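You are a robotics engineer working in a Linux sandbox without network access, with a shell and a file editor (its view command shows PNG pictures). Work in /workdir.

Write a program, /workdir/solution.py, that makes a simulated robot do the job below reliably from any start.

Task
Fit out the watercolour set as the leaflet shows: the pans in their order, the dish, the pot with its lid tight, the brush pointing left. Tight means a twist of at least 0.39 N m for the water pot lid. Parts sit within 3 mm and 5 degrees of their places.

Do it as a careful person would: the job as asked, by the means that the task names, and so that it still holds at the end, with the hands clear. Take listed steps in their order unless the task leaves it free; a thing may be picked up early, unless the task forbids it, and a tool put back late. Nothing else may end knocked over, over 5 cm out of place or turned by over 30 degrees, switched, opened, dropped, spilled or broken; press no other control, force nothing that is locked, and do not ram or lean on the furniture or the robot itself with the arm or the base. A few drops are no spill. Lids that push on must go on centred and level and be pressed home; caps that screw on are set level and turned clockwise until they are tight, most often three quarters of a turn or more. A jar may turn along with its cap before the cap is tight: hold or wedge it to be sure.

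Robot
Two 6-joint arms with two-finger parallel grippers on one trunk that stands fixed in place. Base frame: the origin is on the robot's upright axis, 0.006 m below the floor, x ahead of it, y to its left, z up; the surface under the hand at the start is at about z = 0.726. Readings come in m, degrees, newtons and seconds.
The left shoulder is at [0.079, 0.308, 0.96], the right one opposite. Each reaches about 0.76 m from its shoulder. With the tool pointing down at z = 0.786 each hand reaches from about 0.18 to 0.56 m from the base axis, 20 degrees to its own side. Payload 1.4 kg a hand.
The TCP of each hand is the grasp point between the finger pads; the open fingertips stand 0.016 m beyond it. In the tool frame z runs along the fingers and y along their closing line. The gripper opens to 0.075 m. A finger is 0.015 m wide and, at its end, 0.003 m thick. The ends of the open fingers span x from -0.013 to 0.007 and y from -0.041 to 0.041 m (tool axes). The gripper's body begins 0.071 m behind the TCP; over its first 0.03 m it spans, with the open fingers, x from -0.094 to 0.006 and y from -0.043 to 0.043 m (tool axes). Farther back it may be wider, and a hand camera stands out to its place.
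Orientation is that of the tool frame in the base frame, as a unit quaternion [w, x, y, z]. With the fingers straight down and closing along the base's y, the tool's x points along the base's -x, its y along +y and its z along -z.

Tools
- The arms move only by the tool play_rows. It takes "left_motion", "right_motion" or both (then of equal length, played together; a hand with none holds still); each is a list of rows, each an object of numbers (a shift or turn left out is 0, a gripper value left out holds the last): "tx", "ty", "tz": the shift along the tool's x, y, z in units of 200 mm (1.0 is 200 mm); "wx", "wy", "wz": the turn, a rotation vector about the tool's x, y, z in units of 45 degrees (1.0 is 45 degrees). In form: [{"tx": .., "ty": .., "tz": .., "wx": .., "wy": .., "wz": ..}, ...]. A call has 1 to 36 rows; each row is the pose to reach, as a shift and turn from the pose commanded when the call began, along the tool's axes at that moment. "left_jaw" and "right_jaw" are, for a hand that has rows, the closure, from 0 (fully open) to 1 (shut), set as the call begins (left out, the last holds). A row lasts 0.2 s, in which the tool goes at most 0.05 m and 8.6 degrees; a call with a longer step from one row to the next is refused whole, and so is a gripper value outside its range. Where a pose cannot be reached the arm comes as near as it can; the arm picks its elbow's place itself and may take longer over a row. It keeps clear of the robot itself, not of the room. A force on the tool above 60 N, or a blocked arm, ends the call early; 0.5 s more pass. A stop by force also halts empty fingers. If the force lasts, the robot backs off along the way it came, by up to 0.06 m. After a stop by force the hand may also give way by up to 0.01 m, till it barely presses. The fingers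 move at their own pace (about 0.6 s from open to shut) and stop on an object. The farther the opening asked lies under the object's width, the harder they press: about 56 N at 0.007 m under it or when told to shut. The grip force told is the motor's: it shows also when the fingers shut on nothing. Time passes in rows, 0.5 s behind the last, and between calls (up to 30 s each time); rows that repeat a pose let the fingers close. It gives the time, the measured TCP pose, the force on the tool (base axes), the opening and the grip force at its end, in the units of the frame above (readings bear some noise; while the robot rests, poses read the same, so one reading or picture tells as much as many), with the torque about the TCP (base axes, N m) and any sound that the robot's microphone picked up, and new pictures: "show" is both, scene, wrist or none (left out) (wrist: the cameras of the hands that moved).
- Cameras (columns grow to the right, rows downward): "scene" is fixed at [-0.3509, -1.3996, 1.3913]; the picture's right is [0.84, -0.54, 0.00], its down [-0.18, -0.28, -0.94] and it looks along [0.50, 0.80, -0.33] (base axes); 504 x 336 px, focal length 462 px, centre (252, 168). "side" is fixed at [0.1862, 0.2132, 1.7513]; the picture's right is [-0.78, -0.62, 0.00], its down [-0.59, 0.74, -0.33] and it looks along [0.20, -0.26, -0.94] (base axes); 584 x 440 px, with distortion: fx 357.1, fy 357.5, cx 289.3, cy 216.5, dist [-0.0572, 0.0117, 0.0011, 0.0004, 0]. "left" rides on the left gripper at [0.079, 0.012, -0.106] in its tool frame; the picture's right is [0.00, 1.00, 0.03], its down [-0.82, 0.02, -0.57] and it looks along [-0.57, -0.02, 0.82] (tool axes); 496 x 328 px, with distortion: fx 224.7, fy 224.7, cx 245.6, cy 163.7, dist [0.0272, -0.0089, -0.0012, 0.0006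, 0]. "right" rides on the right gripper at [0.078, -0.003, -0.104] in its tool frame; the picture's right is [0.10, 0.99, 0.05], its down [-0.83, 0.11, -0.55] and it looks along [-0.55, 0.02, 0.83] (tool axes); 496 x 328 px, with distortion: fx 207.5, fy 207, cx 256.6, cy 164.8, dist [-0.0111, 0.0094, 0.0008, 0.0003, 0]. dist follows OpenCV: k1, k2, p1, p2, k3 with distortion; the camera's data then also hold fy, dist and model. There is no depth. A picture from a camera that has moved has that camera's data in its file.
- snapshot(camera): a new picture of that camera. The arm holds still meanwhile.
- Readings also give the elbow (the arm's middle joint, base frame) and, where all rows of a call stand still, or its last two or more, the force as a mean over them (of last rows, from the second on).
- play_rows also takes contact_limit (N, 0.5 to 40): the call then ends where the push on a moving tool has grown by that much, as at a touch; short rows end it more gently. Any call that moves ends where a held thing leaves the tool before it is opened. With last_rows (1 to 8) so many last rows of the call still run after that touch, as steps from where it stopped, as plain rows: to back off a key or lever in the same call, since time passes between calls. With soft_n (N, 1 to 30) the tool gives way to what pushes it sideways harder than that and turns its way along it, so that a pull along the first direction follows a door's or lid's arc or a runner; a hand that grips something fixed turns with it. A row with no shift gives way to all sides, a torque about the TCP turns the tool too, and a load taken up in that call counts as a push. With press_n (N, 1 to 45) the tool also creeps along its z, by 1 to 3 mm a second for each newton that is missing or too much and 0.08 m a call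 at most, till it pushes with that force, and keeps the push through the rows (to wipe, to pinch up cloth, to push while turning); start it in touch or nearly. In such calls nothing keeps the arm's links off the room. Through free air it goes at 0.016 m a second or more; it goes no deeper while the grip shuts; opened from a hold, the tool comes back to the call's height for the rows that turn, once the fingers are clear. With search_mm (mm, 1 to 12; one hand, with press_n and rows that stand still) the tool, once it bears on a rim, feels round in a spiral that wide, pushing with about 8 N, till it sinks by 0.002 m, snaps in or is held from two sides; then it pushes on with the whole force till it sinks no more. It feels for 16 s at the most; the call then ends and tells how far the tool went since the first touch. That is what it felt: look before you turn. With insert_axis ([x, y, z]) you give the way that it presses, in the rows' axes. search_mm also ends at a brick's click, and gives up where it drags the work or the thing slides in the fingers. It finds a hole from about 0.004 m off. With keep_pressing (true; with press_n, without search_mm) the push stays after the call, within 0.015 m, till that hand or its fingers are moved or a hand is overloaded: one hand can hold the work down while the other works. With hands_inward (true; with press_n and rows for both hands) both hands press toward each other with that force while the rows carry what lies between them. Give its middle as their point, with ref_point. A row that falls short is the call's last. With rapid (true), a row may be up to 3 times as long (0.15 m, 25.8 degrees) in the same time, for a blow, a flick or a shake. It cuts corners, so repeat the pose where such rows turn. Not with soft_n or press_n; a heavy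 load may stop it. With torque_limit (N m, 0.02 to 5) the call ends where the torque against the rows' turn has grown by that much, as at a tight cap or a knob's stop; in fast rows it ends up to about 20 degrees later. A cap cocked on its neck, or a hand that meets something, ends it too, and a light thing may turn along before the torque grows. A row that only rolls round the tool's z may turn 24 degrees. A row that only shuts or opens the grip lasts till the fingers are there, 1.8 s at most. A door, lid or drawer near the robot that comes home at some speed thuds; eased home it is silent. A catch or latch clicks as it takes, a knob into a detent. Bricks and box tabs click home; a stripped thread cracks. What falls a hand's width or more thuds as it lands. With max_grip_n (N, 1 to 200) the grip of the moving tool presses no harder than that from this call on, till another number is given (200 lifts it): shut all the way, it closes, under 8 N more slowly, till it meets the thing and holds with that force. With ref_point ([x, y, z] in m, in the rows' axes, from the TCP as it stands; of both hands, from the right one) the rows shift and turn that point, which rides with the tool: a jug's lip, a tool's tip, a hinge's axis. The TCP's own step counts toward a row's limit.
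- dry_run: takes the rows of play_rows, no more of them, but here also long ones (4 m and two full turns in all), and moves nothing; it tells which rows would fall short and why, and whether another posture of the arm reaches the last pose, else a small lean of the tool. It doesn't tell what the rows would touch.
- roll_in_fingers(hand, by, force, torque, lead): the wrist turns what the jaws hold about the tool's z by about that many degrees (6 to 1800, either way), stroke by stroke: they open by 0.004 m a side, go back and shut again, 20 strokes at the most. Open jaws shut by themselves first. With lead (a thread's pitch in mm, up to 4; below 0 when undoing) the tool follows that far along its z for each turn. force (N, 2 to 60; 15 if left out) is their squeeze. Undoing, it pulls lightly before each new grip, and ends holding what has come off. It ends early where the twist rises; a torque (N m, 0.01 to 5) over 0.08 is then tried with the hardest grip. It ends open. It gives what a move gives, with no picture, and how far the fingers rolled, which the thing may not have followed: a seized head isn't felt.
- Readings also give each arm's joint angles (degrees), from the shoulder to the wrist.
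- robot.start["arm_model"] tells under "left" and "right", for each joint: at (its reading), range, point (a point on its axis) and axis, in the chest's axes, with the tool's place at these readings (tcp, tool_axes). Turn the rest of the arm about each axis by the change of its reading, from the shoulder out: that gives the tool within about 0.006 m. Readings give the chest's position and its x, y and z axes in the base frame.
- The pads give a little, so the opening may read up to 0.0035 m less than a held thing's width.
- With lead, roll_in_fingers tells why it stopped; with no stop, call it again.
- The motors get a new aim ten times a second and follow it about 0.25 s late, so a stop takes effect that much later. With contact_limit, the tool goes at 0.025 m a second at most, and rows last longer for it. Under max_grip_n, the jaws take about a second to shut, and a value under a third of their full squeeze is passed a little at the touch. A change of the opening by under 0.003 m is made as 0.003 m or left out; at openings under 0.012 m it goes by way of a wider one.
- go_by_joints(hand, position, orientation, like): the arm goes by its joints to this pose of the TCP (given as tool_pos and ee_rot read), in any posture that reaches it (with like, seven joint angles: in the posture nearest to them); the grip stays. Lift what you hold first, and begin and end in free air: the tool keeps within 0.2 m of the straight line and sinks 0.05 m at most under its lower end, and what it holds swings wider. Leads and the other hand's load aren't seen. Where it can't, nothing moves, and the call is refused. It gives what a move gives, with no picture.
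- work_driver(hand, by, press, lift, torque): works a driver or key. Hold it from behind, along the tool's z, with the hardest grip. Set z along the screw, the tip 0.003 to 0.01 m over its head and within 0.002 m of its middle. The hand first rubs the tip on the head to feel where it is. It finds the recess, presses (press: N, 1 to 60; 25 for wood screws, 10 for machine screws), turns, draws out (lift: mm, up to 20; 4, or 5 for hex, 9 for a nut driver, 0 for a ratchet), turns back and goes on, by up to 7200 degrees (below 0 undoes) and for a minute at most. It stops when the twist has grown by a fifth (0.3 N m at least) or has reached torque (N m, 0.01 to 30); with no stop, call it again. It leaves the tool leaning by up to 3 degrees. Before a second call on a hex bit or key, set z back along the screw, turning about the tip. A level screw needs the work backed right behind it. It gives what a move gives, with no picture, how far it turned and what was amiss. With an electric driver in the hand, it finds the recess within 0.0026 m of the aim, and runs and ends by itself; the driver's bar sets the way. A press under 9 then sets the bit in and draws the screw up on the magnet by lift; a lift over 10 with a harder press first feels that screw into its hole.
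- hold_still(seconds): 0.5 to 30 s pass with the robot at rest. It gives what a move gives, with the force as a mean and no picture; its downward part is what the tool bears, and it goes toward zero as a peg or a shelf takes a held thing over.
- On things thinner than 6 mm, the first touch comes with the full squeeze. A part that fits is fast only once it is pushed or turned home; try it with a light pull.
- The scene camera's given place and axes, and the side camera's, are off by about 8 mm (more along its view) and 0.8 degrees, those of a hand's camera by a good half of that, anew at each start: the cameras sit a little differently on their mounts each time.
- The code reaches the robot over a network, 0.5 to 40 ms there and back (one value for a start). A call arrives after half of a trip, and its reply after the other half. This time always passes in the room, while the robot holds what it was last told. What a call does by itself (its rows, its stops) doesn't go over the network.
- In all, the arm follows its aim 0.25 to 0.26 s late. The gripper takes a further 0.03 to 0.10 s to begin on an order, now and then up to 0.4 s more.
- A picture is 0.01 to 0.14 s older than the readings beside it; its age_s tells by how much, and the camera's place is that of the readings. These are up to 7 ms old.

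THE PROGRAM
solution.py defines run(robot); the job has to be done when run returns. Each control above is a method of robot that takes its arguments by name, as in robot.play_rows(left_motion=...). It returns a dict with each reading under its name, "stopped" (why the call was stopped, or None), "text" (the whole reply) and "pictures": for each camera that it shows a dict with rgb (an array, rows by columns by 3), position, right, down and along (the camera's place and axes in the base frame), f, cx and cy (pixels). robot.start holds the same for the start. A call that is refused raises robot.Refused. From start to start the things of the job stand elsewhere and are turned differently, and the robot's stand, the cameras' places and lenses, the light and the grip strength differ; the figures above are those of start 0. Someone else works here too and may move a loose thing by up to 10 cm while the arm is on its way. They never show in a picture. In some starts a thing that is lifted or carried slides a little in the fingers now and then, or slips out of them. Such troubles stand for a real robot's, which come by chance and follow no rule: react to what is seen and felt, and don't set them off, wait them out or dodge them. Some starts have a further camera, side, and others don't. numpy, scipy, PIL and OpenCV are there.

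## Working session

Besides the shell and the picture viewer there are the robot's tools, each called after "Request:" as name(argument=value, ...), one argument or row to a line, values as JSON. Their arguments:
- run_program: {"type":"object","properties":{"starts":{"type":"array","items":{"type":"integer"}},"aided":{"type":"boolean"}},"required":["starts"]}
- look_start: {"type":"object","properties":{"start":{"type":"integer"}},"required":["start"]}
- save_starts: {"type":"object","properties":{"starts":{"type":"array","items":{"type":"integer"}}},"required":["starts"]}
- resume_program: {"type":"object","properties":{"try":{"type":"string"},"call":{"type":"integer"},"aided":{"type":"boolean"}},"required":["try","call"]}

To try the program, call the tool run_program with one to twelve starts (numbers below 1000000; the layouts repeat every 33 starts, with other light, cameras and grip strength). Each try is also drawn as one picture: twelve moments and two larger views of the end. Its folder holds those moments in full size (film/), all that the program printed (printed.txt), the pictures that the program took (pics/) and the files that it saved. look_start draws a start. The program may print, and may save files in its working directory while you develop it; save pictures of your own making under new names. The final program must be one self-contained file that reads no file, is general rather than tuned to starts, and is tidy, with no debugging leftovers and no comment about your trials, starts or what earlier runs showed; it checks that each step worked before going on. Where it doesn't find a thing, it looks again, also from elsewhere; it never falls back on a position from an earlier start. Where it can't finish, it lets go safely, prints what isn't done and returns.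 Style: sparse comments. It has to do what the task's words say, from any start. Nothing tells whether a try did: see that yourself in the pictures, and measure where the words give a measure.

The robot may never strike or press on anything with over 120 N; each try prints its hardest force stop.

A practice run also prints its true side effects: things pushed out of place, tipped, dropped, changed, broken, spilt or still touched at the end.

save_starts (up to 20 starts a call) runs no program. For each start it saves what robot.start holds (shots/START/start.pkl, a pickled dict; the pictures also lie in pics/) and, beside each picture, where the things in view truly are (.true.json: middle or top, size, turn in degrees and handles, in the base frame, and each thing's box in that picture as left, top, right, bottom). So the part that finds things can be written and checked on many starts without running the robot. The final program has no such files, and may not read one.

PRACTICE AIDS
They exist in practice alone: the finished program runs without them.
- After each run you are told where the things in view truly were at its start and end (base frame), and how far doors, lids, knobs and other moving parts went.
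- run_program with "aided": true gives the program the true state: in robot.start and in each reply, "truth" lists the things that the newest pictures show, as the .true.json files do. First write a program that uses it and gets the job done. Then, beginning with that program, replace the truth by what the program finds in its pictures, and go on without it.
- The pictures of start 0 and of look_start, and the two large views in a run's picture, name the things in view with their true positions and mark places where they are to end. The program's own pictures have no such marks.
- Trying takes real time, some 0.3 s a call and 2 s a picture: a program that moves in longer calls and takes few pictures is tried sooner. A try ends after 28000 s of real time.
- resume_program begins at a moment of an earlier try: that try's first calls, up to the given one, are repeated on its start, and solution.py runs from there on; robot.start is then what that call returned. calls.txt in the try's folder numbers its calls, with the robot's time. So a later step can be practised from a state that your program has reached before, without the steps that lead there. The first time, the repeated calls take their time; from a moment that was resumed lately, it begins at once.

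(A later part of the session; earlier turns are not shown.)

Request:
run_program(
  starts=[0,1,2,3,4,5,6,9,10,11],
  aided=true,
)

```text
start 0: the program ran to its end; ended at 1506 s after 1187 calls; force stops 0; side effects: none; picture: runs/022_start0/film.png
truly, at the start (base frame, m): walnut paint holder middle [0.452, -0.096, 0.752], turned -30.0 degrees; yellow paint pan middle [0.483, 0.063, 0.742], turned -14.0 degrees; orange paint pan middle [0.331, 0.147, 0.733], turned -95.0 degrees; red paint pan middle [0.659, 0.109, 0.742], turned 133.0 degrees; purple paint pan middle [0.641, 0.049, 0.742], turned 85.0 degrees; blue paint pan middle [0.552, 0.119, 0.742], turned 126.0 degrees; green paint pan middle [0.567, 0.055, 0.742], turned 85.0 degrees; brown paint pan middle [0.344, 0.085, 0.733], turned 156.0 degrees; black paint pan middle [0.559, 0.182, 0.742], turned 38.0 degrees; mixing dish middle [0.415, -0.289, 0.741], turned -68.0 degrees; water pot middle [0.386, -0.424, 0.75], turned -176.0 degrees; red paint brush middle [0.638, -0.337, 0.749], turned 85.0 degrees; water pot lid middle [0.546, -0.369, 0.741], turned 166.0 degrees; watercolour work board middle [0.561, -0.112, 0.738], turned -95.0 degrees; small blue t-shirt middle [0.596, -0.587, 0.761], its own corners (two of the hem, then the upper outer ends) [[0.528, -0.58, 0.728], [0.584, -0.584, 0.728], [0.617, -0.682, 0.728], [0.545, -0.5, 0.732]], the middle of its top edge [0.687, -0.599, 0.728], 21% lying open
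truly, at the end (base frame, m): walnut paint holder middle [0.456, -0.095, 0.752], turned -28.0 degrees; yellow paint pan middle [0.384, -0.003, 0.756], turned -28.0 degrees; orange paint pan middle [0.411, -0.017, 0.756], turned -28.0 degrees; red paint pan middle [0.438, -0.031, 0.756], turned 152.0 degrees; purple paint pan middle [0.465, -0.046, 0.756], turned -28.0 degrees; blue paint pan middle [0.492, -0.06, 0.756], turned -28.0 degrees; green paint pan middle [0.519, -0.074, 0.756], turned -28.0 degrees; brown paint pan middle [0.546, -0.089, 0.756], turned 152.0 degrees; black paint pan middle [0.573, -0.103, 0.756], turned -28.0 degrees; mixing dish middle [0.403, -0.086, 0.758], turned -82.0 degrees; water pot middle [0.493, -0.134, 0.765], turned 169.0 degrees; red paint brush middle [0.44, -0.161, 0.768], turned -28.0 degrees; water pot lid middle [0.493, -0.134, 0.786], turned 46.0 degrees; small blue t-shirt middle [0.596, -0.587, 0.761], its own corners (two of the hem, then the upper outer ends) [[0.528, -0.58, 0.728], [0.584, -0.584, 0.728], [0.617, -0.682, 0.728], [0.545, -0.5, 0.732]], the middle of its top edge [0.687, -0.599, 0.728], 21% lying open; small packing board middle [0.429, -0.537, 0.574], turned -95.0 degrees
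The set is fitted out.

start 1: the program ran to its end; ended at 1180 s after 904 calls; force stops 0; side effects: none; picture: runs/022_start1/film.png
truly, at the start (base frame, m): walnut paint holder middle [0.335, -0.125, 0.745], turned -88.0 degrees; yellow paint pan middle [0.56, 0.079, 0.737], turned -107.0 degrees; orange paint pan middle [0.41, 0.249, 0.729], turned -175.0 degrees; red paint pan middle [0.494, 0.005, 0.737], turned 90.0 degrees; purple paint pan middle [0.307, 0.07, 0.729], turned 17.0 degrees; blue paint pan middle [0.57, 0.009, 0.737], turned -125.0 degrees; green paint pan middle [0.478, 0.18, 0.737], turned -145.0 degrees; brown paint pan middle [0.399, 0.147, 0.734], turned -59.0 degrees; black paint pan middle [0.497, 0.086, 0.737], turned -50.0 degrees; mixing dish middle [0.362, -0.333, 0.739], turned -116.0 degrees; water pot middle [0.295, -0.422, 0.745], turned 32.0 degrees; red paint brush middle [0.547, -0.384, 0.745], turned -100.0 degrees; water pot lid middle [0.45, -0.408, 0.736], turned 64.0 degrees; watercolour work board middle [0.487, -0.149, 0.733], turned -100.0 degrees; watercolour leaflet middle [0.716, -0.267, 0.844], turned -97.0 degrees
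truly, at the end (base frame, m): walnut paint holder middle [0.34, -0.121, 0.746], turned -86.0 degrees; yellow paint pan middle [0.381, -0.009, 0.752], turned -86.0 degrees; orange paint pan middle [0.383, -0.04, 0.752], turned 94.0 degrees; red paint pan middle [0.385, -0.071, 0.753], turned 94.0 degrees; purple paint pan middle [0.387, -0.102, 0.753], turned 94.0 degrees; blue paint pan middle [0.39, -0.133, 0.754], turned -86.0 degrees; green paint pan middle [0.392, -0.164, 0.754], turned 94.0 degrees; brown paint pan middle [0.394, -0.195, 0.754], turned 94.0 degrees; black paint pan middle [0.397, -0.226, 0.755], turned 94.0 degrees; mixing dish middle [0.319, -0.07, 0.75], turned -169.0 degrees; water pot middle [0.327, -0.174, 0.759], turned -60.0 degrees; red paint brush middle [0.273, -0.144, 0.758], turned -86.0 degrees; water pot lid middle [0.325, -0.174, 0.78], turned 10.0 degrees; small blue t-shirt middle [0.483, -0.626, 0.756], its own corners (two of the hem, then the upper outer ends) [[0.416, -0.613, 0.723], [0.472, -0.622, 0.723], [0.496, -0.723, 0.723], [0.44, -0.535, 0.727]], the middle of its top edge [0.573, -0.646, 0.723], 21% lying open; watercolour work board middle [0.487, -0.149, 0.733], turned -100.0 degrees
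The set is fitted out.

start 2: the program ran to its end; ended at 2248 s after 1828 calls; force stops 0; side effects: none; picture: runs/022_start2/film.png
truly, at the start (base frame, m): walnut paint holder middle [0.442, -0.15, 0.754], turned 168.0 degrees; yellow paint pan middle [0.621, 0.227, 0.741], turned -168.0 degrees; orange paint pan middle [0.515, 0.247, 0.735], turned -76.0 degrees; red paint pan middle [0.567, 0.12, 0.744], turned -14.0 degrees; purple paint pan middle [0.673, 0.094, 0.744], turned 90.0 degrees; blue paint pan middle [0.693, 0.044, 0.744], turned 134.0 degrees; green paint pan middle [0.528, 0.074, 0.744], turned 161.0 degrees; brown paint pan middle [0.626, 0.121, 0.744], turned 159.0 degrees; black paint pan middle [0.583, 0.048, 0.744], turned 170.0 degrees; mixing dish middle [0.389, -0.326, 0.742], turned 179.0 degrees; water pot middle [0.409, -0.401, 0.761], turned -54.0 degrees; red paint brush middle [0.628, -0.366, 0.752], turned 78.0 degrees; water pot lid middle [0.52, -0.362, 0.743], turned -36.0 degrees; watercolour work board middle [0.577, -0.124, 0.74], turned -102.0 degrees; small blue t-shirt middle [0.554, -0.6, 0.763], its own corners (two of the hem, then the upper outer ends) [[0.487, -0.585, 0.73], [0.542, -0.596, 0.73], [0.563, -0.698, 0.73], [0.514, -0.508, 0.734]], the middle of its top edge [0.643, -0.624, 0.73], 21% lying open
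truly, at the end (base frame, m): walnut paint holder middle [0.441, -0.159, 0.754], turned 170.0 degrees; yellow paint pan middle [0.541, -0.228, 0.759], turned 170.0 degrees; orange paint pan middle [0.51, -0.222, 0.759], turned -10.0 degrees; red paint pan middle [0.479, -0.217, 0.759], turned -10.0 degrees; purple paint pan middle [0.447, -0.211, 0.759], turned -10.0 degrees; blue paint pan middle [0.416, -0.206, 0.759], turned 170.0 degrees; green paint pan middle [0.528, 0.074, 0.744], turned 161.0 degrees; brown paint pan middle [0.354, -0.195, 0.759], turned 170.0 degrees; black paint pan middle [0.584, 0.048, 0.744], turned 170.0 degrees; mixing dish middle [0.496, -0.151, 0.761], turned 98.0 degrees; water pot middle [0.392, -0.134, 0.769], turned -149.0 degrees; red paint brush middle [0.435, -0.089, 0.771], turned 170.0 degrees; water pot lid middle [0.392, -0.134, 0.79], turned -131.0 degrees; small blue t-shirt middle [0.554, -0.6, 0.763], its own corners (two of the hem, then the upper outer ends) [[0.487, -0.585, 0.73], [0.542, -0.596, 0.73], [0.563, -0.698, 0.73], [0.514, -0.508, 0.734]], the middle of its top edge [0.643, -0.624, 0.73], 21% lying open
Not done: green pan, black pan

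start 3: the program ran to its end; ended at 2316 s after 1645 calls; force stops 0; side effects: none; picture: runs/022_start3/film.png
truly, at the start (base frame, m): walnut paint holder middle [0.447, -0.086, 0.745], turned -180.0 degrees; yellow paint pan middle [0.632, 0.231, 0.735], turned 78.0 degrees; orange paint pan middle [0.502, 0.294, 0.726], turned 90.0 degrees; red paint pan middle [0.716, 0.198, 0.735], turned 64.0 degrees; purple paint pan middle [0.672, 0.065, 0.735], turned -131.0 degrees; blue paint pan middle [0.579, 0.158, 0.735], turned 107.0 degrees; green paint pan middle [0.514, 0.097, 0.735], turned 118.0 degrees; brown paint pan middle [0.508, 0.166, 0.735], turned -122.0 degrees; black paint pan middle [0.589, 0.106, 0.735], turned -137.0 degrees; mixing dish middle [0.404, -0.247, 0.736], turned 113.0 degrees; water pot middle [0.398, -0.365, 0.751], turned -120.0 degrees; red paint brush middle [0.594, -0.312, 0.743], turned -104.0 degrees; water pot lid middle [0.511, -0.32, 0.734], turned 129.0 degrees; watercolour work board middle [0.551, -0.075, 0.731], turned -104.0 degrees; watercolour leaflet middle [0.775, -0.177, 0.851], turned -105.0 degrees; small blue t-shirt middle [0.513, -0.55, 0.754], its own corners (two of the hem, then the upper outer ends) [[0.447, -0.533, 0.721], [0.502, -0.546, 0.721], [0.519, -0.648, 0.721], [0.476, -0.456, 0.725]], the middle of its top edge [0.601, -0.577, 0.721], 21% lying open
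truly, at the end (base frame, m): walnut paint holder middle [0.494, -0.099, 0.745], turned -180.0 degrees; yellow paint pan middle [0.181, -0.374, 0.726], turned 143.0 degrees; orange paint pan middle [0.602, -0.147, 0.75], turned 0.0 degrees; red paint pan middle [0.54, -0.147, 0.75], turned 0.0 degrees; purple paint pan middle [0.509, -0.147, 0.75], turned 0.0 degrees; blue paint pan middle [0.478, -0.147, 0.75], turned 0.0 degrees; green paint pan middle [0.447, -0.147, 0.75], turned -180.0 degrees; brown paint pan middle [0.416, -0.147, 0.75], turned -180.0 degrees; black paint pan middle [0.386, -0.148, 0.75], turned -180.0 degrees; mixing dish middle [0.545, -0.081, 0.751], turned 117.0 degrees; water pot middle [0.442, -0.083, 0.759], turned 107.0 degrees; red paint brush middle [0.475, -0.032, 0.762], turned 180.0 degrees; water pot lid middle [0.442, -0.083, 0.779], turned 151.0 degrees; small blue t-shirt middle [0.513, -0.55, 0.754], its own corners (two of the hem, then the upper outer ends) [[0.447, -0.533, 0.721], [0.502, -0.546, 0.721], [0.519, -0.648, 0.721], [0.476, -0.456, 0.725]], the middle of its top edge [0.601, -0.577, 0.721], 21% lying open
Not done: orange pan

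start 4: the program ran to its end; ended at 1799 s after 1616 calls; force stops 0; side effects: none; picture: runs/022_start4/film.png
truly, at the start (base frame, m): walnut paint holder middle [0.432, -0.092, 0.736], turned 81.0 degrees; yellow paint pan middle [0.571, 0.28, 0.717], turned 97.0 degrees; orange paint pan middle [0.376, 0.277, 0.717], turned -90.0 degrees; red paint pan middle [0.571, 0.065, 0.726], turned -136.0 degrees; purple paint pan middle [0.591, 0.189, 0.726], turned -63.0 degrees; blue paint pan middle [0.405, 0.17, 0.726], turned -51.0 degrees; green paint pan middle [0.51, 0.149, 0.726], turned -68.0 degrees; brown paint pan middle [0.401, 0.095, 0.726], turned -177.0 degrees; black paint pan middle [0.507, 0.081, 0.726], turned 154.0 degrees; mixing dish middle [0.376, -0.325, 0.727], turned 108.0 degrees; water pot middle [0.44, -0.409, 0.743], turned 57.0 degrees; red paint brush middle [0.593, -0.323, 0.734], turned 88.0 degrees; water pot lid middle [0.508, -0.388, 0.725], turned 16.0 degrees; watercolour work board middle [0.499, -0.093, 0.722], turned -92.0 degrees; watercolour leaflet middle [0.733, -0.212, 0.833], turned -93.0 degrees
truly, at the end (base frame, m): walnut paint holder middle [0.424, -0.093, 0.736], turned 83.0 degrees; yellow paint pan middle [0.361, -0.198, 0.741], turned 83.0 degrees; orange paint pan middle [0.365, -0.166, 0.741], turned 83.0 degrees; red paint pan middle [0.369, -0.134, 0.741], turned -97.0 degrees; purple paint pan middle [0.373, -0.103, 0.741], turned -97.0 degrees; blue paint pan middle [0.377, -0.071, 0.741], turned -97.0 degrees; green paint pan middle [0.38, -0.039, 0.741], turned -97.0 degrees; brown paint pan middle [0.384, -0.007, 0.741], turned 83.0 degrees; black paint pan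 middle [0.388, 0.024, 0.741], turned 83.0 degrees; mixing dish middle [0.435, -0.148, 0.743], turned -165.0 degrees; water pot middle [0.448, -0.042, 0.751], turned -126.0 degrees; red paint brush middle [0.495, -0.084, 0.753], turned 83.0 degrees; water pot lid middle [0.448, -0.042, 0.772], turned -137.0 degrees; small blue t-shirt middle [0.562, -0.558, 0.744], its own corners (two of the hem, then the upper outer ends) [[0.494, -0.555, 0.712], [0.55, -0.556, 0.711], [0.589, -0.652, 0.711], [0.506, -0.474, 0.716]], the middle of its top edge [0.654, -0.565, 0.712], 21% lying open
The set is fitted out.

start 5: the program ran to its end; ended at 3386 s after 2629 calls; force stops 0; side effects: none; picture: runs/022_start5/film.png
truly, at the start (base frame, m): walnut paint holder middle [0.466, 0.124, 0.744], turned -82.0 degrees; yellow paint pan middle [0.552, 0.53, 0.726], turned -13.0 degrees; orange paint pan middle [0.188, 0.36, 0.726], turned -161.0 degrees; red paint pan middle [0.541, 0.347, 0.734], turned -142.0 degrees; purple paint pan middle [0.304, 0.268, 0.726], turned -140.0 degrees; blue paint pan middle [0.456, 0.394, 0.734], turned 125.0 degrees; green paint pan middle [0.474, 0.313, 0.734], turned -20.0 degrees; brown paint pan middle [0.321, 0.406, 0.726], turned -169.0 degrees; black paint pan middle [0.537, 0.427, 0.734], turned -120.0 degrees; mixing dish middle [0.407, -0.073, 0.736], turned 120.0 degrees; water pot middle [0.441, -0.16, 0.751], turned -3.0 degrees; red paint brush middle [0.621, -0.05, 0.742], turned 97.0 degrees; water pot lid middle [0.534, -0.103, 0.733], turned 109.0 degrees; watercolour work board middle [0.497, 0.156, 0.73], turned -83.0 degrees
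truly, at the end (base frame, m): walnut paint holder middle [0.472, 0.121, 0.744], turned -80.0 degrees; yellow paint pan middle [0.501, 0.236, 0.749], turned -80.0 degrees; orange paint pan middle [0.188, 0.36, 0.726], turned -161.0 degrees; red paint pan middle [0.512, 0.175, 0.749], turned 100.0 degrees; purple paint pan middle [0.517, 0.145, 0.749], turned 100.0 degrees; blue paint pan middle [0.523, 0.114, 0.749], turned 100.0 degrees; green paint pan middle [0.528, 0.084, 0.749], turned -80.0 degrees; brown paint pan middle [0.533, 0.054, 0.749], turned 100.0 degrees; black paint pan middle [0.539, 0.023, 0.749], turned 100.0 degrees; mixing dish middle [0.446, 0.168, 0.751], turned 55.0 degrees; water pot middle [0.464, 0.068, 0.758], turned 74.0 degrees; red paint brush middle [0.41, 0.093, 0.761], turned -80.0 degrees; water pot lid middle [0.464, 0.068, 0.778], turned 44.0 degrees; watercolour work board middle [0.497, 0.156, 0.73], turned -83.0 degrees; small blue t-shirt middle [0.63, -0.301, 0.753], its own corners (two of the hem, then the upper outer ends) [[0.562, -0.309, 0.72], [0.618, -0.302, 0.72], [0.671, -0.391, 0.72], [0.562, -0.227, 0.724]], the middle of its top edge [0.722, -0.295, 0.72], 21% lying open
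Not done: orange pan

start 6: the program ran to its end; ended at 1879 s after 1380 calls; force stops 0; side effects: none; picture: runs/022_start6/film.png
truly, at the start (base frame, m): walnut paint holder middle [0.497, -0.059, 0.756], turned -168.0 degrees; yellow paint pan middle [0.425, 0.139, 0.745], turned 144.0 degrees; orange paint pan middle [0.398, 0.232, 0.745], turned -43.0 degrees; red paint pan middle [0.612, 0.104, 0.745], turned -28.0 degrees; purple paint pan middle [0.519, 0.11, 0.745], turned -90.0 degrees; blue paint pan middle [0.57, 0.159, 0.745], turned -43.0 degrees; green paint pan middle [0.531, 0.253, 0.745], turned -34.0 degrees; brown paint pan middle [0.561, 0.209, 0.745], turned -67.0 degrees; black paint pan middle [0.466, 0.067, 0.745], turned 154.0 degrees; mixing dish middle [0.467, -0.313, 0.744], turned -101.0 degrees; water pot middle [0.567, -0.408, 0.763], turned -12.0 degrees; red paint brush middle [0.714, -0.291, 0.754], turned 101.0 degrees; water pot lid middle [0.649, -0.318, 0.744], turned -94.0 degrees; watercolour work board middle [0.567, -0.081, 0.741], turned -79.0 degrees
truly, at the end (base frame, m): walnut paint holder middle [0.493, -0.069, 0.756], turned -168.0 degrees; yellow paint pan middle [0.617, -0.095, 0.761], turned -168.0 degrees; orange paint pan middle [0.584, -0.102, 0.761], turned -168.0 degrees; red paint pan middle [0.552, -0.109, 0.761], turned -168.0 degrees; purple paint pan middle [0.52, -0.116, 0.761], turned -168.0 degrees; blue paint pan middle [0.488, -0.122, 0.761], turned -168.0 degrees; green paint pan middle [0.456, -0.13, 0.761], turned -168.0 degrees; brown paint pan middle [0.424, -0.136, 0.761], turned 12.0 degrees; black paint pan middle [0.392, -0.144, 0.761], turned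 12.0 degrees; mixing dish middle [0.543, -0.039, 0.763], turned 15.0 degrees; water pot middle [0.436, -0.063, 0.771], turned 147.0 degrees; red paint brush middle [0.459, -0.003, 0.773], turned -168.0 degrees; water pot lid middle [0.436, -0.063, 0.792], turned -153.0 degrees
The set is fitted out.

start 9: the program ran to its end; ended at 7252 s after 5767 calls; force stops 0; side effects: none; picture: runs/022_start9/film.png
truly, at the start (base frame, m): walnut paint holder middle [0.51, -0.08, 0.754], turned 71.0 degrees; yellow paint pan middle [0.621, 0.319, 0.735], turned -138.0 degrees; orange paint pan middle [0.502, 0.348, 0.735], turned -12.0 degrees; red paint pan middle [0.598, 0.189, 0.744], turned -31.0 degrees; purple paint pan middle [0.389, 0.171, 0.735], turned -109.0 degrees; blue paint pan middle [0.574, 0.139, 0.744], turned -109.0 degrees; green paint pan middle [0.664, 0.211, 0.744], turned 82.0 degrees; brown paint pan middle [0.328, 0.226, 0.735], turned 88.0 degrees; black paint pan middle [0.65, 0.133, 0.744], turned -94.0 degrees; mixing dish middle [0.4, -0.227, 0.746], turned 115.0 degrees; water pot middle [0.387, -0.387, 0.752], turned -86.0 degrees; red paint brush middle [0.589, -0.284, 0.752], turned 77.0 degrees; water pot lid middle [0.468, -0.298, 0.743], turned -77.0 degrees; watercolour work board middle [0.543, -0.041, 0.74], turned -103.0 degrees
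truly, at the end (base frame, m): walnut paint holder middle [0.513, -0.078, 0.754], turned 70.0 degrees; yellow paint pan middle [0.428, -0.165, 0.759], turned -110.0 degrees; orange paint pan middle [0.438, -0.136, 0.759], turned 70.0 degrees; red paint pan middle [0.449, -0.106, 0.759], turned -110.0 degrees; purple paint pan middle [0.46, -0.076, 0.759], turned -110.0 degrees; blue paint pan middle [0.574, 0.139, 0.744], turned -110.0 degrees; green paint pan middle [0.665, 0.211, 0.744], turned 82.0 degrees; brown paint pan middle [0.328, 0.226, 0.735], turned 88.0 degrees; black paint pan middle [0.65, 0.133, 0.744], turned -94.0 degrees; mixing dish middle [0.401, -0.227, 0.746], turned 115.0 degrees; water pot middle [0.548, -0.034, 0.769], turned -133.0 degrees; red paint brush middle [0.589, -0.285, 0.752], turned 77.0 degrees; water pot lid middle [0.548, -0.034, 0.79], turned -135.0 degrees; small blue t-shirt middle [0.509, -0.516, 0.763], its own corners (two of the hem, then the upper outer ends) [[0.443, -0.5, 0.73], [0.497, -0.513, 0.729], [0.516, -0.614, 0.729], [0.471, -0.423, 0.734]], the middle of its top edge [0.597, -0.543, 0.73], 21% lying open
The leaflet couldn't be read: the pans go in the order of the colour wheel.
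Not done: blue pan, green pan, brown pan, black pan, dish, brush

start 10: the program did not end by itself; ended at 220 s after 207 calls; force stops 0; side effects: none; picture: runs/022_start10/film.png
truly, at the start (base frame, m): walnut paint holder middle [0.541, 0.049, 0.742], turned 16.0 degrees; yellow paint pan middle [0.522, 0.272, 0.731], turned -102.0 degrees; orange paint pan middle [0.379, 0.393, 0.722], turned 139.0 degrees; red paint pan middle [0.577, 0.301, 0.731], turned -115.0 degrees; purple paint pan middle [0.37, 0.158, 0.722], turned -18.0 degrees; blue paint pan middle [0.61, 0.201, 0.731], turned -17.0 degrees; green paint pan middle [0.443, 0.275, 0.731], turned -5.0 degrees; brown paint pan middle [0.63, 0.273, 0.731], turned 128.0 degrees; black paint pan middle [0.54, 0.179, 0.731], turned -29.0 degrees; mixing dish middle [0.53, -0.233, 0.733], turned -30.0 degrees; water pot middle [0.533, -0.307, 0.749], turned 172.0 degrees; red paint brush middle [0.713, -0.201, 0.74], turned -81.0 degrees; water pot lid middle [0.622, -0.266, 0.731], turned -5.0 degrees; watercolour work board middle [0.576, 0.014, 0.727], turned -81.0 degrees
truly, at the end (base frame, m): walnut paint holder middle [0.541, 0.049, 0.742], turned 16.0 degrees; yellow paint pan middle [0.522, 0.272, 0.731], turned -102.0 degrees; orange paint pan middle [0.379, 0.393, 0.722], turned 139.0 degrees; red paint pan middle [0.577, 0.301, 0.731], turned -115.0 degrees; purple paint pan middle [0.37, 0.158, 0.722], turned -18.0 degrees; blue paint pan middle [0.61, 0.201, 0.731], turned -17.0 degrees; green paint pan middle [0.443, 0.275, 0.731], turned -5.0 degrees; brown paint pan middle [0.63, 0.273, 0.731], turned 128.0 degrees; black paint pan middle [0.54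, 0.179, 0.731], turned -29.0 degrees; mixing dish middle [0.53, -0.233, 0.733], turned -30.0 degrees; water pot middle [0.533, -0.307, 0.749], turned 172.0 degrees; red paint brush middle [0.713, -0.201, 0.74], turned -81.0 degrees; water pot lid middle [0.622, -0.266, 0.731], turned -5.0 degrees; gift crate middle [0.48, 0.283, 0.581], turned -81.0 degrees

start 11: the program ran to its end; ended at 2700 s after 2125 calls; force stops 0; side effects: none; picture: runs/022_start11/film.png
truly, at the start (base frame, m): walnut paint holder middle [0.524, 0.096, 0.74], turned -97.0 degrees; yellow paint pan middle [0.486, 0.362, 0.729], turned -56.0 degrees; orange paint pan middle [0.622, 0.272, 0.729], turned -48.0 degrees; red paint pan middle [0.471, 0.407, 0.729], turned 136.0 degrees; purple paint pan middle [0.372, 0.258, 0.721], turned -148.0 degrees; blue paint pan middle [0.614, 0.386, 0.729], turned 159.0 degrees; green paint pan middle [0.519, 0.326, 0.729], turned -75.0 degrees; brown paint pan middle [0.41, 0.358, 0.729], turned 171.0 degrees; black paint pan middle [0.558, 0.432, 0.729], turned -22.0 degrees; mixing dish middle [0.441, -0.075, 0.731], turned -33.0 degrees; water pot middle [0.426, -0.187, 0.746], turned 63.0 degrees; red paint brush middle [0.642, -0.105, 0.738], turned 91.0 degrees; water pot lid middle [0.561, -0.155, 0.729], turned -146.0 degrees; watercolour work board middle [0.538, 0.119, 0.725], turned -89.0 degrees
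truly, at the end (base frame, m): walnut paint holder middle [0.528, 0.125, 0.74], turned -94.0 degrees; yellow paint pan middle [0.486, 0.362, 0.729], turned -56.0 degrees; orange paint pan middle [0.623, 0.281, 0.729], turned -54.0 degrees; red paint pan middle [0.581, 0.169, 0.745], turned 86.0 degrees; purple paint pan middle [0.579, 0.137, 0.745], turned -94.0 degrees; blue paint pan middle [0.612, 0.388, 0.729], turned 157.0 degrees; green paint pan middle [0.574, 0.074, 0.745], turned -94.0 degrees; brown paint pan middle [0.573, 0.042, 0.745], turned 86.0 degrees; black paint pan middle [0.326, -0.065, 0.721], turned -179.0 degrees; mixing dish middle [0.513, 0.178, 0.747], turned -63.0 degrees; water pot middle [0.507, 0.073, 0.754], turned 127.0 degrees; red paint brush middle [0.459, 0.11, 0.757], turned -94.0 degrees; water pot lid middle [0.507, 0.073, 0.775], turned -120.0 degrees; small blue t-shirt middle [0.622, -0.35, 0.748], its own corners (two of the hem, then the upper outer ends) [[0.554, -0.35, 0.715], [0.61, -0.349, 0.715], [0.653, -0.443, 0.715], [0.562, -0.269, 0.719]], the middle of its top edge [0.714, -0.354, 0.715], 21% lying open
Not done: yellow pan, orange pan, blue pan, black pan
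```

```bash
cd /workdir; ls; ls runs | tail -12; wc -l dev/src/*; for s in 2 3 5 9 10 11; do echo == $s; cat runs/022_start$s/printed.txt | cut -c1-200 | head -20; done
```

```text
dev
pics
runs
shots
solution.py
start0
021_start3
021_start6
022_start0
022_start1
022_start10
022_start11
022_start2
022_start3
022_start4
022_start5
022_start6
022_start9
  163 dev/src/10_geom.py
   61 dev/src/20_kin.py
  161 dev/src/30_edges.py
  171 dev/src/40_shapes.py
  186 dev/src/50_detect.py
  243 dev/src/60_hand.py
  190 dev/src/65_parts.py
  255 dev/src/70_bench.py
   81 dev/src/80_plan.py
  220 dev/src/85_handle.py
  146 dev/src/88_lid.py
  137 dev/src/90_job.py
 2014 total
== 2
Not done: green pan, black pan
== 3
Not done: orange pan
== 5
Not done: orange pan
== 9
The leaflet couldn't be read: the pans go in the order of the colour wheel.
Not done: blue pan, green pan, brown pan, black pan, dish, brush
== 10
== 11
Not done: yellow pan, orange pan, blue pan, black pan
```

```bash
cd /workdir/dev; cat src/90_job.py; cat dbg.py; cat mk.sh
```

```text
# ---------------------------------------------------------------- the job

PATIENCE = 8  # mishaps with one part before it is given up


class Job(Closer):
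    def find_holder_again(self):
        near = self.nearest_hand(self.holder[:3, 3])
        for (distance, roll), hand in itertools.product(((0.26, 0), (0.33, -40), (0.33, 40)), (near, self.other(near))):
            for view in self.tour(hand, [hand.aimed(self.holder[:3, 3], distance, roll)]):
                if (fit := self.spot_holder(view)) is not None:
                    return self.set_holder(fit.T)
        raise Trouble("the holder wasn't found again")

    def inspect(self, part):
        """See whether the part sits in its place, from more than one side if need be."""
        seat = self.holder @ part.seat(self.k)
        hand, seen = self.nearest_hand(seat[:3, 3]), None
        for view in self.tour(hand, [hand.aimed(seat[:3, 3], 0.19, roll, 5) for roll in (0, -45, 45)]):
            with contextlib.suppress(Trouble):
                self.check_seat(view, part)
                seen = part.T
                if part.home is not None:
                    break
        if seen is None:
            raise Trouble("the %s isn't at its place" % part.name)
        part.T = seen

    def back_off(self, hand):
        """Lift the hand out of the work, with what it still holds."""
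        hand.play([hand.command] * 7)
        for part, hold in hand.carried.items():
            part.T = hand.T @ hold
        if hand.gap < 6 * MM:
            hand.carried.clear()
        if not hand.carried:
            hand.set_jaw(hand.gap + 7 * MM)
        if hand.T[2, 3] < self.table + 0.11:
            hand.step(EZ * 0.035, 4 * MM)

    def recover(self, part):
        """After a mishap: get clear, and see anew where the holder and the part are."""
        for hand in self.hands:
            self.back_off(hand)
        at_seat = part.T is not None and norm(gap_between(part.T, self.target(part))[:2]) < 0.015
        self.find_holder_again()
        if hand := self.holding(part):
            return self.watch(hand, part, 12 * MM) if part.failures % 2 else self.stand(hand, part)
        if at_seat:
            with contextlib.suppress(Trouble):
                return self.inspect(part)
        self.search([part])

    def advance(self, part):
        """Bring the part one stage nearer to being fitted."""
        loose, spot = part is self.jar and not self.tight, None
        if part.T is None:
            self.search([part])
        if loose and part.home is not None:
            self.screw_down()
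        elif not self.holding(part):
            spot = self.take(part)
        if loose:
            self.tighten(self.holding(part))
        if spot is None:
            self.put(self.holding(part), part)
        else:
            self.stand(self.holding(part), part, spot)

    def undone(self):
        if self.lid in self.parts and self.lid.home is not None:
            self.parts[9:11], self.jar.T, self.jar.home = [self.jar], self.lid.T, self.lid.home
        return [part for part in self.parts if part.home is None or part is self.jar and not self.tight]

    def next_part(self):
        """The first part that is still to do. A pan that gives trouble waits for the other pans."""
        todo = [part for part in self.undone() if part.failures < PATIENCE and (part is not self.lid or self.pot.home is not None)]
        return min(todo, key=lambda part: part.failures // 2 if part in self.pans else np.inf, default=None)

    def give_up(self, part):
        if hand := self.holding(part):
            for spot in (None, part.taken_from):
                with contextlib.suppress(Trouble):
                    return self.stand(hand, part, spot)
            self.let_go(hand, part)

    def work(self):
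        upset = None
        for _ in range(120):
            part = upset if upset in self.parts else self.next_part()
            if part is None:
                break
            try:
                self.recover(part) if upset else self.advance(part)
                upset = None
            except Trouble as trouble:
                note('TROUBLE', trouble)
                part.failures += 1
                upset = part if part.failures <= PATIENCE else None
            if part.failures >= PATIENCE and not upset:
                self.give_up(part)

    def survey(self):
        views = self.calibrate()
        self.read_leaflet(views)
        with contextlib.suppress(Trouble):
            self.search(self.parts, views)

    def review(self):
        self.find_holder_again()
        for part in self.parts:
            if part.home is not None:
                with contextlib.suppress(Trouble):
                    self.inspect(part)

    def withdraw(self, hand):
        for part in list(hand.carried):
            self.give_up(part)
        self.park(hand)


def run(robot):
    job = Job(robot)
    try:
        job.survey()
        for _ in range(3):
            if job.next_part() is not None:
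                job.work()
                note('REVIEW')
                job.review()
    except (Trouble, robot.Refused) as trouble:
        print("Stopped early:", trouble)
    for hand in job.hands:
        with contextlib.suppress(Trouble, robot.Refused):
            job.withdraw(hand)
    undone = [part.name + " (lid not tight)" * (part is job.jar and not job.tight) for part in job.undone()]
    print("Not done: " + ", ".join(undone) if undone else "The set is fitted out.")


# ---- development only
import pickle as _pickle, time as _time, traceback as _tb
np.set_printoptions(precision=2, suppress=True, linewidth=200)
_LOG, _TXT = [], []
U = np.array([MM] * 3 + [DEG] * 3)
def note(*a):
    _TXT.append('#%d ' % (len(_LOG) - 1) + ' '.join(' '.join(('%.3g' % x if isinstance(x, float) else str(x)).split()) for x in a))
_look = Hand.look
def _look2(self):
    v = _look(self)
    v.rec = dict(png=cv2.imencode('.png', v.rgb)[1], hand=self.name, reading=v.reading, gap=v.gap, T=v.T, tool=v.tool, fits=[],
                 reply={k: x for k, x in self.reply.items() if k not in ('pictures', 'text')}, cmd=self.command)
    _LOG.append(v.rec)
    return v
Hand.look = _look2
_fit = fit_pose
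def fit_pose(view, shape, T, *a, **k):
    f = _fit(view, shape, T, *a, **k)
    if hasattr(view, 'rec'):
        uv, _, seen = drawn(view, shape(apply(inv(f.T), view.T[:3, 3])), f.T)
        view.rec['fits'].append((uv[seen].astype(np.float32), f.support, f.T, T))
    return f
_follow = Handler.follow
def _follow2(self, view, part, *a, **k):
    f = dict(name=part.name, prior=part.T, holder=self.holder, board=self.board, args=(a, k), T=part.T)
    view.rec.setdefault('follow', []).append(f); view.rec['k'] = self.k
    out = _follow(self, view, part, *a, **k); f['T'] = part.T
    return out
Handler.follow = _follow2
class _Spy:
    def __init__(s, r): s._r = r; s.n = 0; s.truth = []
    def __getattr__(s, n):
        a = getattr(s._r, n)
        if n in ('start', 'Refused'): return a
        def call(**k):
            r = a(**k); s.n += 1
            if r.get('truth'): s.truth = r['truth']
            extra = [l for l in r['text'].split('\n') if not l.startswith(('left_', 'right_', 'time', 'chest', 'taken', 'left joints', 'right joints', 'truth', 'stops so far', 'stopped in'))]
            if r['stopped'] or extra: note('CALL', s.n, n, r['stopped'], ' | '.join(extra)[:400])
            return r
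        return call
_run = run
def run(robot):
    t = _time.time()
    try: _run(_Spy(robot))
    except Exception: note(_tb.format_exc()); print(_tb.format_exc()[-600:])
    note('real time', _time.time() - t, 'cpu', _time.process_time())
    _pickle.dump([dict(robot.start)] + _LOG, open('log.pkl', 'wb'))
    open('notes.txt', 'w').write('\n'.join(_TXT) + '\n')
def st(tag, hand):
    hand.look()
    T = {t['name']: t for t in getattr(hand.robot, 'truth', [])}; r = hand.reply; o = 'left' if hand.name == 'right' else 'right'
    g = lambda n: (T[n]['centre'], T[n]['yaw'], T[n]['tilt']) if n in T else (0, 0, 0)
    p, l = g('water pot'), g('water pot lid')
    note('ST', tag, 'Mz', float(np.dot(r[hand.name + '_ft_torque'], (hand.reading @ list(hand.carried.values())[0])[:3, 2])), 'F', r[hand.name + '_contact_force'], r[o + '_contact_force'], r[o + '_ft_torque'][2], 'lag', gap_between(hand.command, hand.reading)[5] / DEG, 'pot', p[1:], 'rel', (l[1] - p[1]) % 360, 'call', hand.robot.n)
cd /workdir/dev; for f in src/*.py $1 dbg.py; do cat $f; echo; echo; done > ../solution.py; python3 -c "import ast;ast.parse(open('../solution.py').read())"
```

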